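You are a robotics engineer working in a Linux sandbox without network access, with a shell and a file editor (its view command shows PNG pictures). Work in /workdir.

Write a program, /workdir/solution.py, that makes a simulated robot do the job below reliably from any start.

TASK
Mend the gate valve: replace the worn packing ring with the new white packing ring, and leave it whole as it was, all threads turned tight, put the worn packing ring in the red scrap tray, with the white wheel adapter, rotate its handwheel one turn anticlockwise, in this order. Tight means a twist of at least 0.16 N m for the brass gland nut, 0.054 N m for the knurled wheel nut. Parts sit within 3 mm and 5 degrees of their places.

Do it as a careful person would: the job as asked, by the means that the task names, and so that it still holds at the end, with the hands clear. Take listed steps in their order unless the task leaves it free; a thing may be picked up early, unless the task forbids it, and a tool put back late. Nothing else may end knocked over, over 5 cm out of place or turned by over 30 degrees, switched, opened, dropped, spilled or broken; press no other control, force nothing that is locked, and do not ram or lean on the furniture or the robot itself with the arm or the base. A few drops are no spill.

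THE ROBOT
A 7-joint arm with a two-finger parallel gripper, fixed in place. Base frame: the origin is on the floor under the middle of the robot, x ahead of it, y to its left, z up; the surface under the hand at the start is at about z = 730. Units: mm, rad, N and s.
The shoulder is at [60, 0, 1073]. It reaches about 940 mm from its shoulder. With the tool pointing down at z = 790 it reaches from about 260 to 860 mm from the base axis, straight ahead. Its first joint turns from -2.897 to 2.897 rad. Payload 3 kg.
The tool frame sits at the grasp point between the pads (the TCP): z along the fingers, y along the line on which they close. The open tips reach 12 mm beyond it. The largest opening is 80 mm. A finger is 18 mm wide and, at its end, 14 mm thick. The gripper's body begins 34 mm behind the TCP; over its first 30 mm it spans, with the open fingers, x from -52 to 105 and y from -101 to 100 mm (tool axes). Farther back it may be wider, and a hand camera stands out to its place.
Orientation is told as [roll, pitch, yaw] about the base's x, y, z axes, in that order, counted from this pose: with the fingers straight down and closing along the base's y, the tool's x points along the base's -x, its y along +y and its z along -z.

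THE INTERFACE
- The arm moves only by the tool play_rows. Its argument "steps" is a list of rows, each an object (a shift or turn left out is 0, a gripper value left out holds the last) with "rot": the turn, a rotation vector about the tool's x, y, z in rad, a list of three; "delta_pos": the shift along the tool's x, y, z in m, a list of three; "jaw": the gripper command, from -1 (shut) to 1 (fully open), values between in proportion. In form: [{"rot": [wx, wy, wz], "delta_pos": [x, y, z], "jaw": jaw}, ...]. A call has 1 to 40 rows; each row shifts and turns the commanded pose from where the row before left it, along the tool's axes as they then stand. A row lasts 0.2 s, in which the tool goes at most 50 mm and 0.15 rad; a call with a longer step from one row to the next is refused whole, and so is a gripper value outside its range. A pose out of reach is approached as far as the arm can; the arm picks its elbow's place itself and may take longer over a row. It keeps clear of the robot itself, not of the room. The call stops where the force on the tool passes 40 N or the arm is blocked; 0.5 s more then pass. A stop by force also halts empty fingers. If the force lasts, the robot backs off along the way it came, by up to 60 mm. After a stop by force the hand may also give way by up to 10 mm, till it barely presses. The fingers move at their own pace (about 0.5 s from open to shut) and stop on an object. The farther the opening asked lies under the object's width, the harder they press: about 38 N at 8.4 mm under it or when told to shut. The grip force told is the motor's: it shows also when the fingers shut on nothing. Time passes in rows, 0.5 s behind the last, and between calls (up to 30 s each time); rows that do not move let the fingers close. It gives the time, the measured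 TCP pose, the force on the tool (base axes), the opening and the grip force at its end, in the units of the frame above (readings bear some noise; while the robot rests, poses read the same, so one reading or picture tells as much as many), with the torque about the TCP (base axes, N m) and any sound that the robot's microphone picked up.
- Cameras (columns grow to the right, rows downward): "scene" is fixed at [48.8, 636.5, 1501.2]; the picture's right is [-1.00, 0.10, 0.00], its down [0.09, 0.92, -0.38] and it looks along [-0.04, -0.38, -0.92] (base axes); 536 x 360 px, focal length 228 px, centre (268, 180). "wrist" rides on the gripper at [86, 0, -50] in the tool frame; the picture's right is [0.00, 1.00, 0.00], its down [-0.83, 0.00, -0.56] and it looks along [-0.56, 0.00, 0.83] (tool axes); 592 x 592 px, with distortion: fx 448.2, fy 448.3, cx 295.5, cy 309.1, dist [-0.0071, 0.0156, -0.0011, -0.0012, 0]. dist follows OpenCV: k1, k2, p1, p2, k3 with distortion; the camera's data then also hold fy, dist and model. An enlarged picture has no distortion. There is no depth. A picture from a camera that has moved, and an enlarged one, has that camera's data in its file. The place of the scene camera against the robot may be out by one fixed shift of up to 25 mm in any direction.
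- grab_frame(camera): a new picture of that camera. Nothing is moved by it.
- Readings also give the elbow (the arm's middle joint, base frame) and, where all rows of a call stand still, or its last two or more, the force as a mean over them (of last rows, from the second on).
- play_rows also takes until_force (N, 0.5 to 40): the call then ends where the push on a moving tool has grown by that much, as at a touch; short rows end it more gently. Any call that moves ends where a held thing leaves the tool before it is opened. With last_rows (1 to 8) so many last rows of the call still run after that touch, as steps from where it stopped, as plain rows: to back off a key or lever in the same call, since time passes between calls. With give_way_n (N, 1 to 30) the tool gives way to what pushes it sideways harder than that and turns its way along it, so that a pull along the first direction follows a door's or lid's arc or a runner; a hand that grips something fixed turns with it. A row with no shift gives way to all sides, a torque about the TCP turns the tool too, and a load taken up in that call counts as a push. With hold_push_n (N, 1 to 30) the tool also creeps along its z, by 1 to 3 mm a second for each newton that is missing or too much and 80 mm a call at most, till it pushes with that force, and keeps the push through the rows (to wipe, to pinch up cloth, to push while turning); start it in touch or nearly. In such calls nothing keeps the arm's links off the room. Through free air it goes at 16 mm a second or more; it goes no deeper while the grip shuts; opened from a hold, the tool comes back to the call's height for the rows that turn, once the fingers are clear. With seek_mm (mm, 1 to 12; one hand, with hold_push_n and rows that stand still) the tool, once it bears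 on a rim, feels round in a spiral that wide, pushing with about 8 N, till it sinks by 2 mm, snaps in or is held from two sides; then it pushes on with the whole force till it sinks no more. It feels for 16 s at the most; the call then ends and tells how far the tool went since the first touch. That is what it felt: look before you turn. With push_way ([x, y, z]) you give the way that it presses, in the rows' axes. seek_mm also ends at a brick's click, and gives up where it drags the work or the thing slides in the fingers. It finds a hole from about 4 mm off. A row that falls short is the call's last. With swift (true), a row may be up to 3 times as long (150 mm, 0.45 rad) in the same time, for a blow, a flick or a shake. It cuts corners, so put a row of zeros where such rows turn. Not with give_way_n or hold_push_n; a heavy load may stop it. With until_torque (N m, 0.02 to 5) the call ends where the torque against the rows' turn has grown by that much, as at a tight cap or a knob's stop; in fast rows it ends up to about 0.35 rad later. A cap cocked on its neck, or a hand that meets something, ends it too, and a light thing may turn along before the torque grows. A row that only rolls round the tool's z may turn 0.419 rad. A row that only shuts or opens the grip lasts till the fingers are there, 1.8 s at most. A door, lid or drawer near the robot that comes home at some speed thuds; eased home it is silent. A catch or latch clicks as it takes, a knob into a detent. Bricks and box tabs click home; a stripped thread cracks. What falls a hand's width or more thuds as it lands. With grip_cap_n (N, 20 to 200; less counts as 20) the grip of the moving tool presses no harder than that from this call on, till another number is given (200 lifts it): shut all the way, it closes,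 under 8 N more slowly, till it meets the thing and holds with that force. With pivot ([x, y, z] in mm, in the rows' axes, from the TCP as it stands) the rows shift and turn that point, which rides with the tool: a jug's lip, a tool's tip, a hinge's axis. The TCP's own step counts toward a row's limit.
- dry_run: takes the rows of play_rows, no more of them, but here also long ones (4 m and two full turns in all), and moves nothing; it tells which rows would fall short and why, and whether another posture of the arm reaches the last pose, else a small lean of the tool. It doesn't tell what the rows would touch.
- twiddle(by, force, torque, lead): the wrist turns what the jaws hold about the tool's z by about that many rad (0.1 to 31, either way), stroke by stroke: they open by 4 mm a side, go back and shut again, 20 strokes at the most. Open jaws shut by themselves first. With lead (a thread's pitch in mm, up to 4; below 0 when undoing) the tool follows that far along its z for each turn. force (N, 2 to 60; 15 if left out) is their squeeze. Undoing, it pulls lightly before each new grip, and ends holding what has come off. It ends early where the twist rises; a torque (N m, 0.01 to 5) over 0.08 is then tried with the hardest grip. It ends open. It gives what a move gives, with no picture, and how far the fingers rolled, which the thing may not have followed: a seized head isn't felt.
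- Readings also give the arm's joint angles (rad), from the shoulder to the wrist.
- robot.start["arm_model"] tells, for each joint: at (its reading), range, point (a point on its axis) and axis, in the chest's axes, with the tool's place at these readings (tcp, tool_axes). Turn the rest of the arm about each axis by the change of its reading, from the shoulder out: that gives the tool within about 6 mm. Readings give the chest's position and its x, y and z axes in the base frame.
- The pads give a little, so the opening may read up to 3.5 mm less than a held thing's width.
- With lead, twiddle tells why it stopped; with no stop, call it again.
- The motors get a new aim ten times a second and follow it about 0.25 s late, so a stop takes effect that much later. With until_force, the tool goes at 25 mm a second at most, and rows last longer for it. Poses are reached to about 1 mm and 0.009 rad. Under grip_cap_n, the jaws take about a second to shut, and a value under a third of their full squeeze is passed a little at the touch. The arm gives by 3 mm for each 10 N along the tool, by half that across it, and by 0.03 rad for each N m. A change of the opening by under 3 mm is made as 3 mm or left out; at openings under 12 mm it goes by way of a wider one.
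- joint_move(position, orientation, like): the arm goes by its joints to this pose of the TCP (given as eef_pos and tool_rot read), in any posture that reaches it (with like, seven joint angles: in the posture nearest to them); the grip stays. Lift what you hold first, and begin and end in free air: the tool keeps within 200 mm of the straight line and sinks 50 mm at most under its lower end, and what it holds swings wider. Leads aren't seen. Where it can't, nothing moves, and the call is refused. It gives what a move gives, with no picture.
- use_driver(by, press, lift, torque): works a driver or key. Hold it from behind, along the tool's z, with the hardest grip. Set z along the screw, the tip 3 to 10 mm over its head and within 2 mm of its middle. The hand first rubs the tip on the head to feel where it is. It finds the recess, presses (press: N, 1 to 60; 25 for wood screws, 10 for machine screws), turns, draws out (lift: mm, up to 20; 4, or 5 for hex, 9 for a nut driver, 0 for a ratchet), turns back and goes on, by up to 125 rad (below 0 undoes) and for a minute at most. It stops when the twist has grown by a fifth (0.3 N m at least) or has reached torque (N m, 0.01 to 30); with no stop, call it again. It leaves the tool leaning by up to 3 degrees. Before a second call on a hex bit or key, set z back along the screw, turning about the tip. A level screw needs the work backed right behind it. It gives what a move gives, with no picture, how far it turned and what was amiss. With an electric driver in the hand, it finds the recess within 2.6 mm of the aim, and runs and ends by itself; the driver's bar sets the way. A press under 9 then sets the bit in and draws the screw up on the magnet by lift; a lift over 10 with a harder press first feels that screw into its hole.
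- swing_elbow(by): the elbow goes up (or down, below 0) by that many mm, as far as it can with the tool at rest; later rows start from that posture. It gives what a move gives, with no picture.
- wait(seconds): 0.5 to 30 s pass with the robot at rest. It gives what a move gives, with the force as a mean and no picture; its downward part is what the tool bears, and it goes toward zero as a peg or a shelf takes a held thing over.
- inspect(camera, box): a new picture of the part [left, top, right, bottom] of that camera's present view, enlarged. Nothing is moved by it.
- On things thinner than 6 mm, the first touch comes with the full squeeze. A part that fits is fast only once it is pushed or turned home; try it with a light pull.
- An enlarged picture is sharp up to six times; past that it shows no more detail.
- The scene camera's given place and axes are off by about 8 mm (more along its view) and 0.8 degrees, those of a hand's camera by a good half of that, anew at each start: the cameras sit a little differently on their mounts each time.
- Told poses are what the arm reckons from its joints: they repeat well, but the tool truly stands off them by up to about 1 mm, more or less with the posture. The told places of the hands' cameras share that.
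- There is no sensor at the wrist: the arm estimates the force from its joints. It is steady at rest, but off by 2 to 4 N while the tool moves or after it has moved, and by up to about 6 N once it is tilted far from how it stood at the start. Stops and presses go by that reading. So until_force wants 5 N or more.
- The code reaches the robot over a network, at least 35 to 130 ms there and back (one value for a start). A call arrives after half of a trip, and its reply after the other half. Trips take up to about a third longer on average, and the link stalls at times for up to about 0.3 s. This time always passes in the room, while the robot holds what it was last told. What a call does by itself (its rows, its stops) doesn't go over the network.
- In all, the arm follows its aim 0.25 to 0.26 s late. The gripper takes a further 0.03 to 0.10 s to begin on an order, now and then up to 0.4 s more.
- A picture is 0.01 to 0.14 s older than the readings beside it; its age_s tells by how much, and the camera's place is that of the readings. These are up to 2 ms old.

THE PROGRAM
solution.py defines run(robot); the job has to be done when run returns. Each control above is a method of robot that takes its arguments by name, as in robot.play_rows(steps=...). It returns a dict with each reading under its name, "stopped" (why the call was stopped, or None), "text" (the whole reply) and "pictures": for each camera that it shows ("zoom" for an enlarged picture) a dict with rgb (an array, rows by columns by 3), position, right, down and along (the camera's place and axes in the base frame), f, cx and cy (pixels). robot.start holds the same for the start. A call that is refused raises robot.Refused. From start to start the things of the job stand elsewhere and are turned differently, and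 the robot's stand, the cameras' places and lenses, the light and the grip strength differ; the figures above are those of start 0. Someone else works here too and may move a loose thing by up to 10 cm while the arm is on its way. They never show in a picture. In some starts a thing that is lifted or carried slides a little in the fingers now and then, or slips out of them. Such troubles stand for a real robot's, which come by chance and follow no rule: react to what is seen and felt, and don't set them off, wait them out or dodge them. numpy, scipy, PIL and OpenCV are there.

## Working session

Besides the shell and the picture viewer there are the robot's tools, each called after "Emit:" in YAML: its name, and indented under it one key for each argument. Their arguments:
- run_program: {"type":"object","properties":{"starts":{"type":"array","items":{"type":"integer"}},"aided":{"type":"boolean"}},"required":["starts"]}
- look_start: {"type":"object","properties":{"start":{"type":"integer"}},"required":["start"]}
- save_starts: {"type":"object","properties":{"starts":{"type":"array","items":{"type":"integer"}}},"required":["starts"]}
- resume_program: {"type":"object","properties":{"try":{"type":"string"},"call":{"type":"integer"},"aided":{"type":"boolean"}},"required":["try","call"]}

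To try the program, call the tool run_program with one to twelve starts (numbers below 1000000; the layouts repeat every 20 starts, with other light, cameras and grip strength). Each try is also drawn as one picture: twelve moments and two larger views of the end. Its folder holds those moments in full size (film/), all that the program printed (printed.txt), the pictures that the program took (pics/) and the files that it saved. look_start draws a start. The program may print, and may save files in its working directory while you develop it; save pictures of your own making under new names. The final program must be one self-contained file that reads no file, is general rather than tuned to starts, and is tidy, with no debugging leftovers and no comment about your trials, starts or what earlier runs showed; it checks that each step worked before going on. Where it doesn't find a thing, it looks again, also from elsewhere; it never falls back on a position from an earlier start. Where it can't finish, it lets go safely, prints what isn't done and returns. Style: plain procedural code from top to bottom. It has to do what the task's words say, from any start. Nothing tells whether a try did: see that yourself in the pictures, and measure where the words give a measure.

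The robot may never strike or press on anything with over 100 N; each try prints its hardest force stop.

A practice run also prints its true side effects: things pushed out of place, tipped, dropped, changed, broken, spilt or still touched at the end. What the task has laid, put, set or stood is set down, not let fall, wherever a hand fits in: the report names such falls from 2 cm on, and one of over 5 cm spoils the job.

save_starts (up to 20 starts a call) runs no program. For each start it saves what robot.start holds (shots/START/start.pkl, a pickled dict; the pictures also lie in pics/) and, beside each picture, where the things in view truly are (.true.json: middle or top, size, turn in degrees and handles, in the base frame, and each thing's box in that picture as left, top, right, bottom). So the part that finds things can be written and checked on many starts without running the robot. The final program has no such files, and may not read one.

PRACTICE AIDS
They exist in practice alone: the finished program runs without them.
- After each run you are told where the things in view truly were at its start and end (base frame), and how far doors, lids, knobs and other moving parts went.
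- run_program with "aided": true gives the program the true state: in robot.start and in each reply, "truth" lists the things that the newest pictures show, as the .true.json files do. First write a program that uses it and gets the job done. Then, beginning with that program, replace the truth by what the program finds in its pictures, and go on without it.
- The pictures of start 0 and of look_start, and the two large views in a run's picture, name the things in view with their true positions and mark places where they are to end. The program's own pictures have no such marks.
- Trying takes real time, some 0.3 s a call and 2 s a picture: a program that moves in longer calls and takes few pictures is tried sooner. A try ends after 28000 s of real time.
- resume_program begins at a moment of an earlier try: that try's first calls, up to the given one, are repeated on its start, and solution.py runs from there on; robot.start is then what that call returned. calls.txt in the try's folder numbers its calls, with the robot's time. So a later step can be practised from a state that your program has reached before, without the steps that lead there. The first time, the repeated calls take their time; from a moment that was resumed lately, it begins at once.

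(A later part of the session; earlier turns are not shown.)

View /workdir/tmp/a.png

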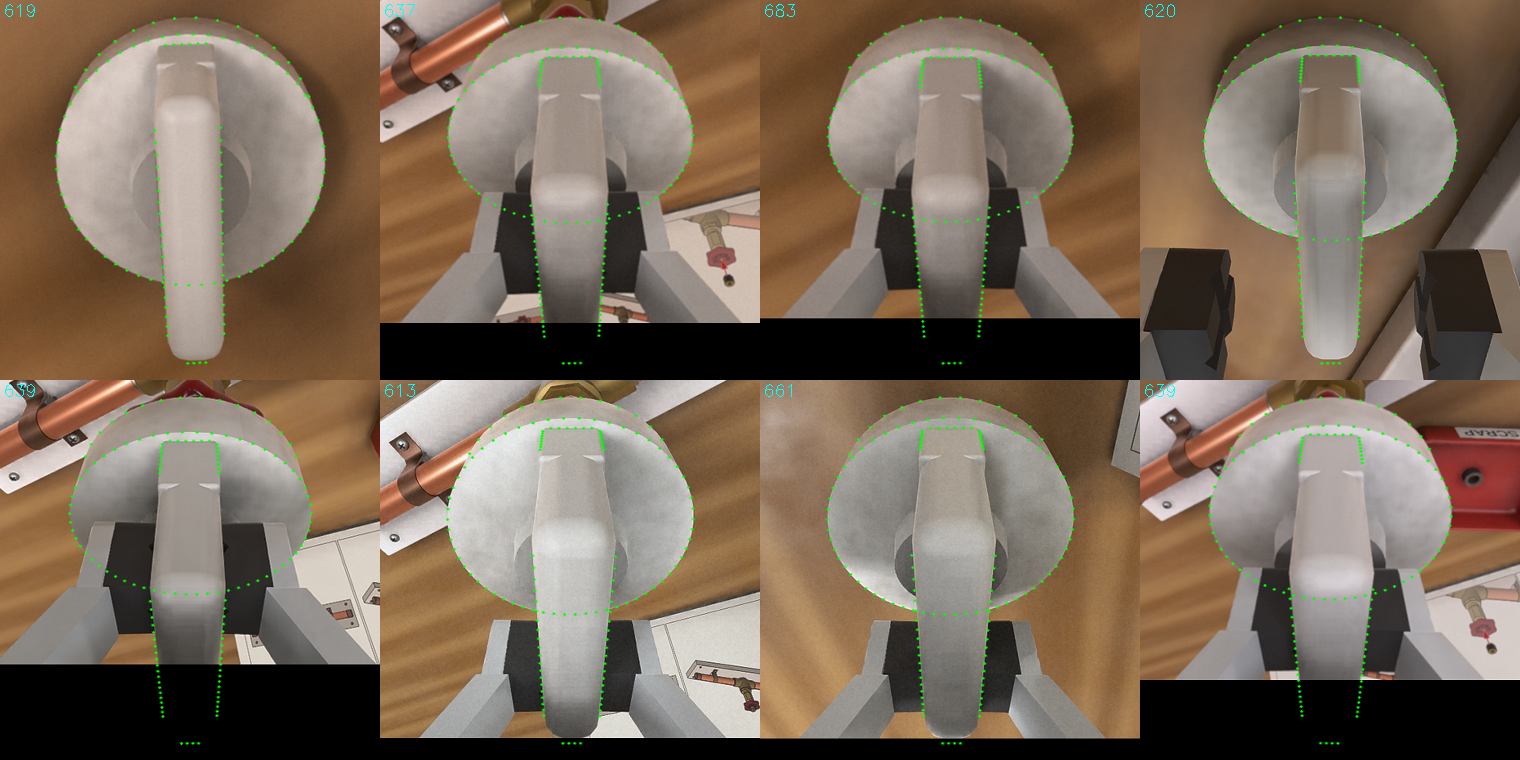

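```bash
cd /workdir && wc -l src/*.py && cat src/10_head.py src/20_vision.py
```

```text
   63 src/10_head.py
  297 src/20_vision.py
  213 src/30_arm.py
  314 src/40_look.py
  381 src/50_job.py
   75 src/90_dev.py
 1343 total
"""Repacks a gate valve, scraps the worn ring and opens the valve by one turn.

Units are mm, rad and N; places are in the robot's base frame. Things are found
by matching their edges in the pictures of the wrist camera.
"""
from itertools import product
from types import SimpleNamespace

import cv2
import numpy as np
from scipy.optimize import least_squares
from scipy.spatial.transform import Rotation

TAU = 2 * np.pi
UP = np.array([0.0, 0.0, 1.0])
FINGERS_DOWN = np.diag([-1.0, 1.0, -1.0])

BENCH = 730.0           # rough height of the bench top
STEM_TIP = 140.0        # heights over the bench top
TRAVEL = 172.0
OVERVIEW = 310.0
FINGER_TIP = 12.0       # along the tool from the TCP
PALM = -34.0
WRIST = (88.0, 207.0)    # from the wrist joint to the TCP, across and along the tool
ARM_LENGTH = 703.0      # the wrist joint keeps within this of the shoulder
WRIST_RANGE = (-1.8, 3.35)   # the hand's yaw against the bearing of the arm
GIVE = 0.3              # the arm yields by so many mm for each N along the tool
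SURE = 0.5              # least score of a match
PLAY = 0.19             # the adapter's free turn on the handwheel, either way
TURN_TOLERANCE = 0.12
TRIES = 6


class Mishap(Exception):
    """A step went wrong and has to be tried again."""


def spin(angle):
    return Rotation.from_euler("z", angle).as_matrix()


def heading(axes):
    """The yaw of a thing (z up) or of the hand (z down), whichever way it leans."""
    up = np.sign(axes[2, 2])
    return np.arctan2(up * axes[1, 0] - axes[0, 1], up * axes[0, 0] + axes[1, 1])


def tilt(axes):
    return np.arccos(np.clip(axes[2, 2], -1, 1))


def wrap(angle, period=TAU):
    return (angle + period / 2) % period - period / 2


def apart(a, b):
    """Distance over the ground."""
    return np.linalg.norm(np.asarray(a)[..., :2] - np.asarray(b)[..., :2], axis=-1)


def box(low, high):
    return np.array(list(product(*zip(low, high))), float)


# ---------------------------------------------------------------- outlines
# An outline is an array of edge points in the thing's own frame (origin at the
# middle of its top, z up). Columns: place (3), tangent (3), the way it must face
# to be seen (3), and a bulge that moves it sideways in the picture (1), which
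# gives the silhouette of a rod or tube round it.

def circle(radius, z, count, side=0):
    """side 0: seen from above; 1: seen from outside; -1: seen from inside."""
    a = (np.arange(count) + 0.5) / count * TAU
    c, s, o = np.cos(a), np.sin(a), np.zeros(count)
    facing = np.c_[side * c, side * s, o + (side == 0)]
    return np.c_[radius * c, radius * s, o + z, -s, c, o, facing, o]


def line(a, b, count, facing=(0, 0, 1), bulge=0.0):
    a, b = np.array(a, float), np.array(b, float)
    k = (np.arange(count)[:, None] + 0.5) / count
    rest = np.r_[(b - a) / np.linalg.norm(b - a), facing, bulge]
    return np.c_[a + k * (b - a), np.tile(rest, (count, 1))]


def polygon(corners, z, count, outside=False):
    """Corners run anticlockwise; outside: each side is seen from outside only."""
    sides = []
    for a, b in zip(corners, np.roll(corners, -1, 0)):
        facing = (b[1] - a[1], a[0] - b[0], 0) if outside else (0, 0, 1)
        sides.append(line([*a, z], [*b, z], count, facing))
    return np.vstack(sides)


def regular(sides, across_flats):
    a = np.arange(sides) * TAU / sides
    return across_flats / 2 / np.cos(np.pi / sides) * np.c_[np.cos(a), np.sin(a)]


def rectangle(length, width):
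    return np.array([[1, 1], [-1, 1], [-1, -1], [1, -1]]) * [length / 2, width / 2]


def ring_outline(outer, bore, height, bevel, bore_bevel):
    return np.vstack([circle(outer - bevel, 0, 40), circle(outer, -bevel, 40, 1),
                      circle(bore + bore_bevel, 0, 32), circle(bore, -bore_bevel, 32, -1),
                      circle(outer, bevel - height, 40, 1)])


def gland_outline(flats=23.78, bevel=0.1, height=26.1, hole=4.58):
    corners = regular(6, flats)
    edges = [line([*c, -bevel], [*c, bevel - height], 8, (*c, 0)) for c in corners * 0.997]
    return np.vstack([polygon(regular(6, flats - 2 * bevel), 0, 10), polygon(corners, -bevel, 8, True),
                      polygon(corners, bevel - height, 8, True), *edges,
                      circle(hole + bevel, 0, 32), circle(hole, -bevel, 32, -1)])


def rim_outline():
    """The handwheel's rim: a tube with six lobes."""
    a = np.linspace(0, TAU, 720, endpoint=False)
    radius = np.cos(6 * np.outer(a, range(4))) @ (21.39, 1.72, 0.66, 0.23)
    centre = np.c_[radius * np.cos(a), radius * np.sin(a), np.full(720, -3.59)]
    tangent = np.roll(centre, -1, 0) - np.roll(centre, 1, 0)
    tangent /= np.linalg.norm(tangent, axis=1, keepdims=True)
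    rim = np.c_[centre, tangent, np.tile([0, 0, 1, 5.05], (720, 1))]
    return rim[np.isin(np.arange(720) % 120, (0, 2, 4, 7, 12, 24, 36, 48, 60, 72, 84, 96, 108, 113, 116, 118))]


def nut_outline(top):
    return np.vstack([circle(8.32, top, 48), circle(3.27, top, 32), circle(2.74, top - 0.54, 32, -1)])


def adapter_outline():
    """A disc with a rounded fin along x."""
    fin = [line([-28, 2.1 * s, -4.9], [28, 2.1 * s, -4.9], 20, (0, -s, 0.2), -4.9 * s) for s in (1, -1)]
    ends = [line([29.3 * s, -3, -4.9], [29.3 * s, 3, -4.9], 4, (-s, 0, 0.2), 4.9 * s) for s in (1, -1)]
    return np.vstack([circle(36, -44, 60), circle(36, -60, 40, 1), *fin, *ends])


def describe_things():
    """Sizes of the things. A gripper at a thing's yaw takes it the right way.

    symmetry: the turn after which it looks the same (0: it is round).
    hold: height of the TCP over its top in a grip; width: the opening then.
    seat: height of its top over the bench when it is on the valve;
    rest: how much higher it stands before it is screwed down.
    """
    def thing(name, outline, radius, height, **more):
        usual = dict(symmetry=0, grain=0.13, colour=None, squeeze=200, lean=0, rest=0, lead=0,
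                     at=None, axes=np.eye(3), mounted=False, home=None)
        return SimpleNamespace(name=name, outline=outline, radius=radius, height=height, **{**usual, **more})

    wheel = np.vstack([rim_outline(), circle(8.51, 0, 40), polygon(rectangle(5.85, 5.85), 0, 8)])
    crown = np.vstack([rim_outline(), nut_outline(14)[::2]])
    ring = ring_outline(7.74, 4.3, 7.96, 0.55, 0.76)
    collar = ring_outline(7.81, 4.3, 7.03, 0.42, 0.76)
    return dict(
        nut=thing("wheel nut", nut_outline(0), 9, 14, hold=3, width=16.7, seat=143, rest=3,
                  lead=1.0, pinch=20, torque=0.09),
        wheel=thing("handwheel", wheel, 29, 9, hold=4.3, width=49, seat=129, rest=1,
                    symmetry=TAU / 6, grain=0.3, colour="red"),
        crown=thing("handwheel with its nut", crown, 29, 9, seat=129, symmetry=TAU / 6, grain=0.3),
        gland=thing("gland nut", gland_outline(), 14, 26, hold=2.5, width=23.4, seat=107, rest=4,
                    symmetry=TAU / 6, lead=1.5, pinch=30, torque=0.25),
        collar=thing("gland ring", collar, 8, 7, hold=6.5, width=14.6, seat=103, squeeze=20),
        worn=thing("worn packing ring", ring, 8, 8, hold=5.8, width=14.3, seat=96, squeeze=20, lean=0.6),
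        new=thing("new packing ring", ring, 8, 8, hold=6.0, width=14.3, seat=96, squeeze=20),
        adapter=thing("wheel adapter", adapter_outline(), 36, 60, hold=-12, width=13.7, seat=178,
                      symmetry=TAU / 2, grain=0.35, colour="pale"),
        tray=thing("scrap tray", polygon(rectangle(106, 85), 0, 24), 70, 26,
                   symmetry=TAU / 2, grain=0.8, colour="red"),
        plate=thing("base plate", polygon(rectangle(410, 90), 0, 40), 210, 12, symmetry=TAU / 2, grain=1.5))


# ---------------------------------------------------------------- matching

def project(view, points):
    q = (np.asarray(points, float) - view["at"]) @ view["axes"]
    return q[..., :2] / q[..., 2:] * view["f"] + view["centre"]


def on_plane(view, pixels, z):
    d = (np.asarray(pixels, float) - view["centre"]) / view["f"]
    ray = np.concatenate([d, np.ones_like(d[..., :1])], -1) @ view["axes"].T
    return view["at"] + ray * (z - view["at"][2]) / ray[..., 2:]


def hide(view, points):
    """Leaves out of the view whatever lies behind the hull of these points."""
    points = points[(points - view["at"]) @ view["axes"][:, 2] > 10]
    if len(points):
        cv2.fillConvexPoly(view["shown"], cv2.convexHull(project(view, points).astype(np.int32)), 0)


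def placed(origin, axes, steps):
    """Poses from steps (shift, then turn, both in the given axes)."""
    turns = Rotation.from_euler("zyx", steps[..., :2:-1]).as_matrix()
    return origin + steps[..., :3] @ axes.T, axes @ turns


def draw(view, outline, origins, axes):
    """Pixels, picture normals and visibility of an outline at many poses."""
    kind = np.float32 if len(origins) > 1 else np.float64
    turn = (view["axes"].T @ axes).astype(kind).transpose(1, 0, 2)
    shift = ((origins - view["at"]) @ view["axes"]).astype(kind).T
    o = outline.T.astype(kind)
    q, t, facing = turn @ o[:3] + shift[..., None], turn @ o[3:6], turn @ o[6:9]
    normal = np.array([q[1] * t[2] - t[1] * q[2], t[0] * q[2] - q[0] * t[2]])
    normal /= np.hypot(*normal) + 1e-9
    pixels = q[:2] / q[2]
    if o[9].any():
        slant = np.sqrt(1 + (pixels * normal).sum(0) ** 2)
        pixels += normal * slant * o[9] / q[2]
    pixels = pixels * kind(view["f"]) + view["centre"].astype(kind)[:, None, None]
    return pixels, normal, (facing * q).sum(0) < 0


def edge_field(view, blur):
    """Per pixel: the edge's direction (as a doubled angle) whatever its contrast, and 1 if hidden."""
    smooth = cv2.GaussianBlur(16 * np.sqrt(view["rgb"].astype(np.float32) + 10), (0, 0), blur)
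    gx = cv2.Sobel(smooth, cv2.CV_32F, 1, 0) * blur / 8
    gy = cv2.Sobel(smooth, cv2.CV_32F, 0, 1) * blur / 8
    xx, yy, xy = (gx * gx).mean(2), (gy * gy).mean(2), (gx * gy).mean(2)
    shown = view["shown"] / (xx + yy + 1.5)
    return np.dstack([(xx - yy) * shown, 2 * xy * shown, 1 - view["shown"]]).astype(np.float32)


def agreement(view, field, outline, origins, axes):
    scores = []
    for i in range(0, len(origins), 4000):
        (u, v), (nx, ny), seen = draw(view, outline, origins[i:i + 4000], axes[i:i + 4000])
        e = cv2.remap(field, u.astype(np.float32), v.astype(np.float32), cv2.INTER_LINEAR)
        along = e[..., 0] * (nx * nx - ny * ny) + e[..., 1] * 2 * nx * ny
        scores.append((along * seen).sum(1) / ((seen * (1 - e[..., 2])).sum(1) + 1))
    return np.concatenate(scores)


def edge_points(view, outline, origin, axes, reach):
    """The strongest edge within reach (pixels) of each visible outline point."""
    pixels, normal, seen = draw(view, outline, origin[None], axes[None])
    pixels, normal = pixels[:, 0].T, normal[:, 0].T
    smooth = cv2.GaussianBlur(view["rgb"].astype(np.float32), (0, 0), 0.9)
    offsets = np.arange(-reach - 0.5, reach + 0.51, 0.25)
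    probe = pixels[:, None] + offsets[:, None] * normal[:, None]
    tangent = normal[:, None, ::-1] * [1, -1]
    profile = sum(cv2.remap(smooth, (probe + k * tangent).astype(np.float32), None, cv2.INTER_CUBIC)
                  for k in (-1.5, 0, 1.5)) / 3
    slope = np.linalg.norm(profile[:, 4:] - profile[:, :-4], axis=2)
    peak = slope.argmax(1)
    good = seen[0] & (peak > 0) & (peak < slope.shape[1] - 1) & (slope.max(1) > 1.5)
    good &= cv2.remap(view["shown"], probe.astype(np.float32), None, cv2.INTER_NEAREST).all(1)
    return (pixels + offsets[peak + 2, None] * normal)[good], good


def misses(view, outline, origin, axes, points):
    """How far (pixels) the drawn outline runs from the edge points found for it."""
    pixels, normal, _ = draw(view, outline, origin[None], axes[None])
    return ((pixels[:, 0].T - points) * normal[:, 0].T).sum(1)


def match(view, outline, origin, span, axes=np.eye(3), grain=0.13):
    """Finds an outline within +-span (3 shifts, 3 turns) of a pose.

    grain is the size (mm) of the finest detail to be matched. Returns the
    origin, the axes and a score from about 0 (nothing) to 1 (every edge seen).
    """
    origin, span = np.array(origin, float), np.array(span, float)
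    scale = view["f"] / abs((origin - view["at"]) @ view["axes"][:, 2])
    size = np.linalg.norm(outline[:, :2], axis=1).max()
    lever = np.array([1, 1, 1, size, size, size])
    grain = max(grain, 0.9 / scale)
    coarse = max(3 * grain, 0.45)
    cells = np.maximum(1, span * lever / coarse / [1, 1, 2, 3, 3, 1.5]).prod()
    random = np.random.default_rng(0)
    steps = random.uniform(-1, 1, (int(np.clip(8 * cells, 3000, 120000)), 6)) * span
    for blur in np.geomspace(coarse, grain, 5):
        field = edge_field(view, max(0.9, blur * scale))
        for _ in range(2):
            scores = agreement(view, field, outline, *placed(origin, axes, steps))
            best = steps[np.argsort(-scores)[:150]]
            jitter = random.normal(size=(3000, 6)) * blur / lever * random.choice([0.5, 1.5], (3000, 1))
            slide = (origin - view["at"]) @ axes
            slide *= 8 * blur / np.linalg.norm(slide) * (span[2] > 0)
            jitter[:, :3] += random.normal(size=(3000, 1)) * slide
            steps = np.vstack([best, np.clip(np.repeat(best, 20, 0) + jitter, -span, span)])
    step, free = best[0], span > 0

    def pose(values):
        step[free] = values
        return placed(origin, axes, step)

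    for reach in (2.2, 1.6):
        points, good = edge_points(view, outline, *pose(step[free]), max(1.5, reach * grain * scale))
        if good.sum() < 15:
            break
        before = step[free].copy()
        fit = least_squares(
            lambda x: np.r_[misses(view, outline[good], *pose(before + x / lever[free]), points), 0.2 * x],
            np.zeros(free.sum()), loss="cauchy", f_scale=0.6)
        pose(before + fit.x / lever[free])
    found, turned = pose(step[free])
    return found, turned, float(agreement(view, field, outline, found[None], turned[None])[0])


def tints(view):
    """Logarithms of red to green and of green to blue, per pixel."""
    level = np.log(cv2.GaussianBlur(view["rgb"].astype(np.float32), (0, 0), 1.5) + 6)
    return level[..., :2] - level[..., 1:]


def coloured(view, colour):
    red, yellow = np.moveaxis(tints(view) - view["white"], 2, 0)
    if colour == "red":
        return (red > 0.55) & (yellow < 0.35)
    if colour == "blue":
        return (red < -0.2) & (yellow < -0.2)
    if colour == "pale":
        return abs(red + yellow) < 0.25
    return (red > 0.08) & (red < 0.5) & (yellow < 0.65) & (red + yellow > 0.25)


def sample(view, image, points):
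    """An image of the view at these points in space; 0 outside of it."""
    pixels = project(view, points)
    pixels[(points - view["at"]) @ view["axes"][:, 2] < 10] = -1
    column, row = np.round(pixels).astype(int).T
    inside = (column >= 0) & (row >= 0) & (column < image.shape[1]) & (row < image.shape[0])
    return np.where(inside, image[row * inside, column * inside], 0)


def lattice(centre, reach, pitch):
    line_up = np.arange(-reach, reach + 1e-6, pitch)
    x, y = np.meshgrid(line_up, line_up)
    return centre + np.c_[x.ravel(), y.ravel(), np.zeros(x.size)]


def proposals(view, thing, centre, reach, colour, avoid):
    """The likeliest poses of a thing, level with centre, away from the places to avoid."""
    scale = view["f"] / np.linalg.norm(centre - view["at"])
    blur = max(0.5, thing.radius / 20, 0.9 / scale)
    places = lattice(centre, reach, 1.4 * blur)
    share = np.ones(view["rgb"].shape[:2], np.float32)
    if colour:
        share = cv2.blur(coloured(view, colour).astype(np.float32), (int(40 * scale) + 1,) * 2)
    places = places[sample(view, share, places) > 0.25]
    for other in avoid:
        places = places[apart(places, other.at) > other.radius]
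    if not len(places):
        return []
    field = edge_field(view, blur * scale)
    turns = spin(np.arange(0, thing.symmetry + 1e-6, 2.5 * blur / thing.radius)[:, None])
    scores = np.array([agreement(view, field, thing.outline[::2], places, np.tile(turn, (len(places), 1, 1)))
                       for turn in turns])
    found = []
    while len(found) < 3 and scores.max() > 0.3:
        turn, place = np.unravel_index(scores.argmax(), scores.shape)
        found.append((places[place], turns[turn]))
        scores[:, apart(places, places[place]) < thing.radius] = 0
    return found
```

```bash
cd /workdir && cat src/30_arm.py src/40_look.py
```

```text
# ---------------------------------------------------------------- the arm

def hand(yaw, lean=0.0):
    """Tool axes with the fingers down; a lean raises the camera's side."""
    return Rotation.from_euler("yz", [lean, yaw]).as_matrix() @ FINGERS_DOWN


def bearing(job, at):
    return np.arctan2(at[1] - job.shoulder[1], at[0] - job.shoulder[0])


def wrist_turn(job, at, yaw):
    middle = np.mean(WRIST_RANGE)
    return wrap(yaw - bearing(job, at) - middle) + middle


def within_range(job, at, yaw):
    return WRIST_RANGE[0] < wrist_turn(job, at, yaw) < WRIST_RANGE[1]


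def yaws_for(job, at, thing, best=0.0):
    """The yaws at which the hand can take a thing there, first those that turn the wrist nearest to best."""
    if thing.symmetry:
        yaws = heading(thing.axes) + thing.symmetry * np.arange(round(TAU / thing.symmetry))
    else:
        yaws = bearing(job, at) + np.arange(24) * TAU / 24
    yaws = [yaw for yaw in yaws if within_range(job, at, yaw)]
    return sorted(yaws, key=lambda yaw: abs(wrist_turn(job, at, yaw) - best))


def over(job, at, height):
    return np.array([at[0], at[1], job.bench + height])


def within_reach(job, at):
    out = np.r_[at[:2] - job.shoulder[:2], 0]
    return at + out * (np.clip(np.linalg.norm(out), 330, 730) / np.linalg.norm(out) - 1)


def stretch(job, at, axes):
    """The least outward tilt of the hand with which the arm reaches a pose."""
    for angle in np.arange(0, 0.61, 0.1):
        turn = Rotation.from_rotvec(-angle * spin(bearing(job, at))[:, 1]).as_matrix()
        out = (at - job.shoulder) @ turn @ axes
        if np.hypot(np.hypot(*out[:2]) - WRIST[0], out[2] - WRIST[1]) < ARM_LENGTH:
            break
    return turn


def note(job, reading, own_motion=False):
    job.reading = reading
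    job.at = np.array(reading["eef_pos"], float)
    job.axes = Rotation.from_euler("xyz", reading["tool_rot"]).as_matrix() @ FINGERS_DOWN
    if own_motion or reading["stopped"]:
        job.aim, job.aim_axes = job.at, job.axes
    return reading["stopped"]


def step_between(at, axes, to, to_axes):
    return {"delta_pos": ((to - at) @ axes / 1000).tolist(),
            "rot": Rotation.from_matrix(axes.T @ to_axes).as_rotvec().tolist()}


def follow(job, poses, **options):
    """Goes through the poses, one to a row. Returns why it stopped short, or None."""
    poses = [(job.aim, job.aim_axes), *poses]
    rows = [step_between(*a, *b) for a, b in zip(poses, poses[1:])]
    job.aim, job.aim_axes = poses[-1]
    for first in range(0, len(rows), 40):
        stop = note(job, job.robot.play_rows(steps=rows[first:first + 40], **options))
        if stop:
            break
    check_hold(job)
    return stop


def path_to(job, to, axes, pace):
    """A straight path, or an arc if it leads far round the robot; the wrist turns as its range allows."""
    at, start = job.aim, job.aim_axes
    round_by = bearing(job, to) - bearing(job, at)
    arc = round_by if abs(round_by) > 0.9 else 0.0
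    first, last = at - job.shoulder, spin(-arc) @ (to - job.shoulder)
    length = np.linalg.norm(last - first) + abs(arc) * apart([at, to], job.shoulder).max()
    swing = wrap(heading(axes) - heading(start))
    if abs(swing) > 0.05:
        joint = job.reading["joint angles"][6]
        now = wrap(heading(start) - bearing(job, at) + joint) - joint
        swing = wrist_turn(job, to, heading(axes)) - now + round_by
    rest = Rotation.from_matrix((spin(swing) @ start).T @ axes).as_rotvec()
    count = int(max(length / pace, (abs(swing) + np.linalg.norm(rest)) / 0.14)) + 1
    return [(job.shoulder + spin(k * arc) @ (first + k * (last - first)),
             spin(k * swing) @ start @ Rotation.from_rotvec(k * rest).as_matrix())
            for k in np.arange(1, count + 1) / count]


def go(job, to, axes=None, pace=40):
    """Moves through free air; pace is in mm for each row."""
    stop = follow(job, path_to(job, to, job.aim_axes if axes is None else axes, pace))
    if stop or np.linalg.norm(job.at - to) > 6:
        job.aim, job.aim_axes = job.at, job.axes
        raise Mishap(f"the arm fell short of its aim ({stop or 'out of reach'})")


def feel_down(job, z, pace, force=8):
    """Lowers the hand to a height; tells whether it touched something before."""
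    to = np.r_[job.aim[:2], z]
    return z < job.aim[2] and bool(follow(job, path_to(job, to, job.aim_axes, pace), until_force=force))


def swing(job, angle, climb=0.0, pace=0.12):
    """Turns the hand about the stem; pace is in rad for each row."""
    centre, at, axes = np.r_[job.valve[:2], 0], job.aim, job.aim_axes
    count = int(abs(angle) / pace) + 1
    stop = follow(job, [(centre + spin(k * angle) @ (at - centre) + k * climb * UP, spin(k * angle) @ axes)
                        for k in np.arange(1, count + 1) / count])
    if stop:
        raise Mishap(f"the arm was stopped: {stop}")


def travel_height(job):
    """The height over the bench at which the hand and its load pass over the valve."""
    hanging = job.held.height + job.held.hold - FINGER_TIP if job.held else 0
    return TRAVEL + max(0, hanging - 15) + 35 * job.adapter.mounted


def rise(job):
    """Goes straight up to the height for travel, gently at first."""
    top = job.bench + travel_height(job)
    for z, pace in ((min(top, job.aim[2] + 20), 6), (top, 25)):
        if job.aim[2] < z - 1:
            go(job, np.r_[job.aim[:2], z], pace=pace)


def travel(job, to, axes):
    """Goes up, across and down, so as to pass over the valve."""
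    if apart(job.aim, to) > 15:
        rise(job)
        go(job, over(job, to, max(travel_height(job), to[2] - job.bench)), axes, pace=30 if job.held else 45)
    if np.linalg.norm(to - job.aim) > 0.01 or not np.allclose(axes, job.aim_axes):
        go(job, to, axes, pace=25)
    raise_elbow(job)


def hover(job, at, axes, higher=0):
    travel(job, over(job, at, travel_height(job) + higher), axes)


def raise_elbow(job):
    """Long turns of the wrist make the elbow wander sideways; this brings it back."""
    if abs((job.reading["elbow"] - job.shoulder) @ spin(bearing(job, job.at))[:, 1]) > 70:
        note(job, job.robot.swing_elbow(by=300))
        check_hold(job)


def settle(job):
    """Takes out what is left between the aim and the measured pose."""
    for _ in range(4):
        row = step_between(job.at, job.axes, job.aim, job.aim_axes)
        shift, turn = np.linalg.norm(row["delta_pos"]) * 1000, np.linalg.norm(row["rot"])
        if shift < 0.3 and turn < 0.008:
            return
        if shift > 8 or turn > 0.08:
            job.aim, job.aim_axes = job.at, job.axes
            raise Mishap("the arm does not reach its aim")
        if turn < 0.008:
            del row["rot"]
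        stop = note(job, job.robot.play_rows(steps=[row]))
        check_hold(job)
        if stop:
            raise Mishap(f"the arm was stopped: {stop}")


def work_jaws(job, jaw, **options):
    """A stop by force halts the fingers; they are then told again."""
    for _ in range(3):
        if not note(job, job.robot.play_rows(steps=[{"jaw": jaw}], **options)):
            return


def open_to(job, width):
    job.held = None
    if abs(job.reading["width"] - width) > 3:
        work_jaws(job, min(1.0, width / 40 - 1))


def grip(job, thing):
    work_jaws(job, -1.0, grip_cap_n=thing.squeeze)
    if not -3.5 < job.reading["width"] - thing.width < 4.5:
        open_to(job, thing.width + 20)
        raise Mishap(f"the grip on the {thing.name} missed")
    job.held = thing
    remember_hold(job)


def remember_hold(job):
    job.hold = (job.held.at - job.at) @ job.axes, job.axes.T @ job.held.axes


def check_hold(job):
    """Keeps track of the held thing, and notices when it has left the fingers."""
    thing = job.held
    if thing is None:
        return
    thing.at, thing.axes = job.at + job.axes @ job.hold[0], job.axes @ job.hold[1]
    if job.reading["stopped"]:
        note(job, job.robot.wait(seconds=0.8))
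    if job.reading["width"] < thing.width - 5:
        job.held = None
        thing.at, thing.axes = over(job, thing.at, thing.height), spin(heading(thing.axes))
        thing.mounted = apart(thing.at, job.valve) < 10
        raise Mishap(f"the {thing.name} slipped out of the fingers")


# ---------------------------------------------------------------- looking

def picture_axes(picture):
    return Rotation.from_matrix(np.c_[picture["right"], picture["down"], picture["along"]]).as_matrix()


def camera(job, told_axes, picture):
    """The camera's pose, corrected for how it sits on its mount."""
    return dict(at=job.at + told_axes @ job.mount[:3], told_axes=told_axes,
                axes=told_axes @ Rotation.from_rotvec(job.mount[3:]).as_matrix(),
                f=picture["f"], centre=np.array([picture["cx"], picture["cy"]]), white=job.white)


def look(job, points=None):
    """A view from the wrist camera, enlarged round the points if there are any."""
    if points is None:
        picture = job.robot.grab_frame(camera="wrist")["pictures"]["wrist"]
    else:
        pixels = project(camera(job, job.axes @ job.lens_axes, job.lens), points)
        frame = np.array(job.lens["rgb"].shape[1::-1])
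        side = int(np.clip(np.ptp(pixels, axis=0).max(), frame.min() / 6, frame.min()))
        left, top = np.clip((pixels.min(0) + pixels.max(0) - side) / 2, 0, frame - side).astype(int).tolist()
        picture = job.robot.inspect(camera="wrist", box=[left, top, left + side, top + side])["pictures"]["zoom"]
    rgb = np.ascontiguousarray(picture["rgb"])
    if picture.get("dist") is not None:
        ideal = np.array([[picture["f"], 0, picture["cx"]], [0, picture["f"], picture["cy"]], [0, 0, 1]])
        real = ideal.copy()
        real[1, 1] = picture["fy"]
        maps = cv2.initUndistortRectifyMap(real, np.array(picture["dist"], float), None, ideal,
                                           rgb.shape[1::-1], cv2.CV_32FC1)
        rgb = cv2.remap(rgb, *maps, cv2.INTER_CUBIC, borderMode=cv2.BORDER_REPLICATE)
    return dict(camera(job, picture_axes(picture), picture), rgb=rgb, shown=np.ones(rgb.shape[:2], np.uint8))


def sight(job, thing, at, axes, shift, lean=0.0, turn=0.1):
    """Looks for a thing near a pose; if it is there, notes its pose and returns the view."""
    side, up = thing.radius + shift[0] + 1, shift[2] + 1
    view = look(job, at + box((-side, -side, -thing.height - up), (side, side, up)))
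    if thing.mounted and at[2] < job.bench + STEM_TIP:
        girth = circle(2.4 if thing is job.wheel else 4.2, 0, 24)[:, :3]
        hide(view, np.vstack([at + girth, over(job, at, STEM_TIP) + 0.7 * girth]))
    span = [*shift, lean, lean, turn if thing.symmetry else 0]
    found, turned, score = match(view, thing.outline, at, span, axes, thing.grain)
    if score < SURE:
        return None
    if thing is job.wheel:
        twins = turned @ spin(np.array([[0], [TAU / 6], [-TAU / 6]]))
        field = edge_field(view, thing.grain * view["f"] / np.linalg.norm(found - view["at"]))
        turned = twins[agreement(view, field, thing.outline, np.tile(found, (3, 1)), twins).argmax()]
    thing.at, thing.axes = found, turned
    return view


def sight_on_bench(job, thing, at, axes, shift, turn=0.1):
    view = sight(job, thing, at, axes, shift, turn=turn)
    share = 0.05 if thing.radius > 20 else 0.02
    if view and abs(thing.at[2] - job.bench - thing.height) < share * np.linalg.norm(thing.at - view["at"]):
        thing.at = on_plane(view, project(view, thing.at), job.bench + thing.height)
    return view


def sight_on_stem(job, thing):
    """Tells whether a part is on the stem, in its place or higher, and notes its pose."""
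    seat = over(job, job.valve, thing.seat)
    spare = (STEM_TIP + thing.height - thing.seat) / 2
    for turn in (0.0, 1.2, -1.2):
        hover(job, job.valve, hand(bearing(job, job.valve) + turn))
        axes, doubt = spin(heading(thing.axes)), 0.55 * thing.symmetry
        view = (sight(job, thing, seat + UP * thing.rest / 2, axes, (1.5, 1.5, 3 + thing.rest / 2), turn=doubt)
                or sight(job, thing, seat + UP * spare, axes, (2.5, 2.5, spare), 0.25, doubt))
        if view:
            ray = thing.at - view["at"]
            thing.at = view["at"] + ray * ((seat - view["at"])[:2] @ ray[:2]) / (ray[:2] @ ray[:2])
            return True
    return False


def sight_in_hand(job):
    thing = job.held
    if not (sight(job, thing, thing.at, thing.axes, (3, 3, 3), 0.12, 0.06)
            or sight(job, thing, thing.at, thing.axes, (8, 8, 8), 0.6, 0.3)):
        raise Mishap(f"the {thing.name} is not seen in the fingers")
    remember_hold(job)


def loose_things(job):
    things = (job.nut, job.wheel, job.gland, job.collar, job.worn, job.new, job.adapter, job.tray)
    return [t for t in things if t.at is not None and not t.mounted and t is not job.held]


def pick_out(job, thing, view, centre, reach, colour):
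    """Finds a thing in a wide view and confirms it in an enlarged one."""
    others = [t for t in loose_things(job) if t is not thing and t is not job.tray]
    others.append(SimpleNamespace(at=job.valve, radius=20))
    for at, axes in proposals(view, thing, centre, reach, colour, others):
        if sight_on_bench(job, thing, at, axes, (14, 14, 12), turn=0.25):
            if all(apart(thing.at, other.at) > other.radius for other in others):
                return True
    return False


def search(job, thing):
    """Looks for a thing round its last known place, then over the whole bench."""
    last = over(job, thing.at, thing.height + 6)
    open_to(job, 80)
    centres = [(last, 0.0), (last, 1.5), (last, -1.5)]
    centres += [(last + 200 * spin(k * TAU / 6)[0], 0.0) for k in range(6)]
    for centre, turn in centres:
        yaw = bearing(job, centre) + turn
        travel(job, within_reach(job, over(job, centre - 45 * spin(yaw)[:, 0], OVERVIEW - 15)), hand(yaw))
        reach = 105 + thing.radius
        view = look(job, centre + box((-reach, -reach, 0), (reach, reach, 0)))
        if pick_out(job, thing, view, centre, reach + 30, thing.colour):
            thing.mounted = False
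            return
    raise Mishap(f"the {thing.name} is nowhere to be seen")


# ---------------------------------------------------------------- getting to know the place

def find_valve(job):
    """Sweeps the bench for the red handwheel with its nut on top."""
    start = bearing(job, job.at)
    for radius, swing in product((400, 560), (0, 0.55, -0.55, 1.1, -1.1, 1.65, -1.65)):
        yaw = np.clip(start + swing, -1.9, 1.9)
        travel(job, over(job, job.shoulder + radius * spin(yaw)[:, 0], OVERVIEW + 20), hand(yaw))
        view = look(job)
        centre = over(job, job.at + 80 * spin(yaw)[:, 0], job.crown.seat)
        for at, axes in proposals(view, job.crown, centre, 220, "red", []):
            if sight(job, job.crown, at, axes, (18, 18, 16), turn=0.3):
                job.valve = job.crown.at
                travel(job, over(job, job.valve, 240), hand(bearing(job, job.valve)))
                if sight(job, job.nut, over(job, job.valve, job.nut.seat), np.eye(3), (14, 14, 10)):
                    return
    raise Mishap("the valve is nowhere to be seen")


def solve_mount(job, sightings, told_mount):
    """Fits the camera's mount and the place of the nut to all sightings of the nut."""
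    def errors(x):
        rows = []
        for at, told_axes, seen in sightings:
            axes = told_axes @ Rotation.from_rotvec(x[3:6] / 100).as_matrix()
            q = (x[6:9] - at - told_axes @ x[:3]) @ axes
            rows.append([*(q[:2] * seen[2] / q[2] - seen[:2]), 0.2 * (q[2] - seen[2] * (1 + x[9] / 100))])
        return np.array(rows)

    def with_priors(x):
        return np.r_[errors(x).ravel(), (x[:3] - told_mount[:3]) / 35, x[3:6] / 8,
                     (x[8] - BENCH - job.nut.seat) / 6, x[9] / 3]

    guess = np.r_[job.mount[:3], job.mount[3:] * 100, job.nut.at, 0]
    x = least_squares(with_priors, guess, loss="soft_l1", f_scale=0.3).x
    job.mount, job.nut.at = np.r_[x[:3], x[3:6] / 100], x[6:9]
    return np.median(np.linalg.norm(errors(x), axis=1))


def calibrate(job):
    """Views the wheel nut from all sides: that gives the stem's axis and the camera's mount."""
    sightings, told_mount, error = [], job.mount.copy(), np.inf
    stations = [(0, 100, 0, 0), (1.5, 30, 0, 0), (3.0, 100, 35, 0), (3.0, 28, 0, 0), (1.5, 60, -30, 0),
                (0, 50, 0, 0.35), (0, 45, 25, -0.3), (-1.5, 28, 0, 0), (-1.5, 120, -40, 0), (0, 28, 0, 0)]
    for turn, height, aside, lean in stations:
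        yaw = bearing(job, job.nut.at) + turn
        go(job, job.nut.at + spin(yaw) @ [0, aside, height], hand(yaw, lean))
        guess, doubt = job.nut.at, 14 if len(sightings) < 3 else 5
        view = sight(job, job.nut, guess, np.eye(3), (doubt, doubt, 0.7 * doubt))
        if view:
            sightings.append((job.at, view["told_axes"], (job.nut.at - view["at"]) @ view["axes"]))
            error = solve_mount(job, sightings, told_mount)
    if len(sightings) < 7 or error > 0.45:
        job.mount = told_mount
        raise Mishap("the views of the valve do not agree")
    job.valve, job.bench = job.nut.at, job.nut.at[2] - job.nut.seat
    for part in (job.nut, job.wheel, job.gland, job.collar, job.worn):
        part.at, part.mounted = over(job, job.valve, part.seat), True


def find_plate(job):
    """The base plate gives the run of the pipe and the camera's idea of white."""
    plate = job.plate
    travel(job, over(job, job.valve, OVERVIEW), hand(bearing(job, job.valve)))
    view = look(job)
    plate.at = over(job, job.valve, plate.height)
    across = spin(bearing(job, job.valve) - TAU / 4)
    _, plate.axes, score = match(view, plate.outline, plate.at, [0, 0, 0, 0, 0, TAU / 4], across, plate.grain)
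    if score < 0.3:
        raise Mishap("the base plate is not seen")
    patches = plate.at + np.array(list(product(range(-150, 151, 6), (-36, -30, 30, 36), [0]))) @ plate.axes.T
    patches = patches[sample(view, view["rgb"].max(2), patches) > 0]
    job.white = np.array([np.median(sample(view, tint, patches)) for tint in np.moveaxis(tints(view), 2, 0)])


def survey(job):
    """Finds the loose things and maps the bare bench and what else stands on it."""
    open_to(job, 80)
    wanted = [(job.adapter, "pale", 60), (job.tray, "red", 26), (job.new, "blue", 22)]
    wanted = [entry for entry in wanted if not entry[0].mounted]
    stations = [(0, -70, 0), (260, -70, 0), (-260, -70, 0), (480, -40, 0), (-450, -40, 0),
                (150, 120, 3.0), (-150, 120, 3.0), (0, 60, 1.5), (0, 60, -1.5)]
    views = []
    for along, across, turn in stations:
        if len(views) >= 3 and not wanted:
            break
        at = within_reach(job, over(job, job.valve + job.plate.axes @ [along, across, 0], OVERVIEW))
        yaw = bearing(job, at) + turn if turn else heading(job.plate.axes) + TAU / 4
        travel(job, at, hand(yaw))
        view = look(job)
        for side in (1, -1):
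            hide(view, job.at + box((-14, 35 * side, PALM - 30), (14, 80 * side, 15)) @ job.axes.T)
        views.append(view)
        middle = at + 100 * spin(yaw)[:, 0]
        wanted = [(thing, colour, top) for thing, colour, top in wanted
                  if not pick_out(job, thing, view, over(job, middle, top), 240, colour)]
    for thing, _, _ in wanted:
        if thing.at is None:
            raise Mishap(f"the {thing.name} is nowhere to be seen")
    map_bench(job, views)


def map_bench(job, views):
    """Marks how far each place is from anything but wood, and lists the unknown obstacles."""
    cells = lattice(over(job, job.valve, 0), 640, 5)
    wood, other = np.zeros((2, len(cells)), bool)
    for view in views:
        for points in [*(bulk(job, thing, 10) for thing in loose_things(job)), *fixtures(job, 10)]:
            hide(view, np.vstack([points, points * [1, 1, 0] + UP * job.bench]))
        bare = coloured(view, "wood")
        wood |= sample(view, view["shown"] & bare, cells) > 0
        other |= sample(view, view["shown"] & ~bare, cells) > 0
    side = round(len(cells) ** 0.5)
    wood = cv2.medianBlur(wood.reshape(side, side).astype(np.uint8), 3)
    other = cv2.morphologyEx(other.reshape(side, side) & (1 - wood), cv2.MORPH_OPEN, np.ones((3, 3)))
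    rim = cells[(other > cv2.erode(other, np.ones((3, 3)))).ravel()]
    towards = rim[:, None] + np.linspace(0, 1, 60)[:, None] * (job.shoulder - rim[:, None])
    column, row = np.moveaxis(np.clip(np.round((towards - cells[0])[..., :2] / 5), 0, side - 1).astype(int), 2, 0)
    on_bench = wood[row, column].sum(1) > 3
    job.strangers = rim[on_bench] + UP * 300
    job.cells, job.elbow_room = cells, 5 * cv2.distanceTransform(wood, cv2.DIST_L2, 5).ravel()


# ---------------------------------------------------------------- room for the hand

def bulk(job, thing, margin=0.0):
    """Points round the top of a loose thing."""
    if thing is job.tray:
        edge = polygon(rectangle(110 + 2 * margin, 90 + 2 * margin), 0, 12)
    elif thing is job.new and thing.at[2] > job.bench + 15:
        edge = circle(thing.radius + 4 * margin, 0, 24)
    else:
        edge = circle(thing.radius + margin, 0, 24)
    return thing.at + edge[:, :3] @ spin(heading(thing.axes)).T


def fixtures(job, margin=0.0):
    """Points round the tops of the base plate, the pipe and the valve."""
    edges = [polygon(rectangle(410 + 2 * margin, 90 + 2 * margin), 12, 40),
             polygon(rectangle(410 + 2 * margin, 32 + 2 * margin), 54, 40),
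             polygon(rectangle(80 + 2 * margin, 44 + 2 * margin), 82, 8),
             circle(30 + margin, 146, 24)]
    return [over(job, job.valve, 0) + edge[:, :3] @ job.plate.axes.T for edge in edges]


def obstacles(job, but):
    return np.vstack([job.strangers, *fixtures(job), *(bulk(job, t) for t in loose_things(job) if t is not but)])


def clearance(points, at, axes, opening):
    """The least gap over the ground between the lowered hand and what reaches up to it."""
    level = spin(heading(axes))
    local = (points - at) @ level
    half = opening / 2 + 18
    members = [box((-10, -half, PALM), (10, half, FINGER_TIP)), box((-52, -101, -64), (40, 101, PALM)),
               box((40, -28, -64), (106, 28, PALM)), box((-60, -60, -230), (60, 60, -64))]
    gaps = []
    for corners in members:
        corners = corners @ axes.T @ level
        low, high = corners.min(0), corners.max(0)
        near = local[local[:, 2] > low[2] - 4, :2]
        outside = np.maximum(low[:2] - near, near - high[:2])
        gap = np.linalg.norm(np.maximum(outside, 0), axis=1) + np.minimum(outside.max(1), 0)
        gaps.append(gap.min(initial=100))
    return min(gaps)


def best_grip(job, thing, places, opening, points):
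    """Of the places for the TCP and the yaws that suit a thing, the first with room enough."""
    def merit(option):
        at, axes = option
        awkward = 150 * abs(axes[2, 1]) + 300 * max(0, -axes[2, 0]) + 10 * max(0, axes[2, 0])
        return round(min(clearance(points, at, axes, opening), 18) - awkward, 1)

    return max(((at, stretch(job, at, hand(yaw)) @ hand(yaw))
                for at in places for yaw in yaws_for(job, at, thing)), key=merit)


def parking_place(job, thing, lean):
    """The nearest patch of bare bench where the hand has room, and a yaw for the hand."""
    points = obstacles(job, thing)
    radius = apart(job.cells, job.shoulder)
    good = (job.elbow_room > thing.radius + 42) & (radius > 390) & (radius < (620 if lean else 700))
    for other in loose_things(job):
        good &= apart(job.cells, other.at) > other.radius + thing.radius + 55
    good &= np.arange(len(good)) % 3 == 0
    places = job.cells[good][np.argsort(apart(job.cells[good], job.valve))]
    for room, turns in ((25, (0, 0.5, -0.5)), (15, (0, 0.4, -0.4, 0.8, -0.8, 1.3, -1.3))):
        for place, turn in product(places[:1500], turns):
            yaw = bearing(job, place) + turn
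            at = place + UP * (thing.height + thing.hold)
            if clearance(points, at, hand(yaw, lean), thing.width + 20) > room:
                return place, yaw
    raise Mishap(f"there is no room to set the {thing.name} down")
```

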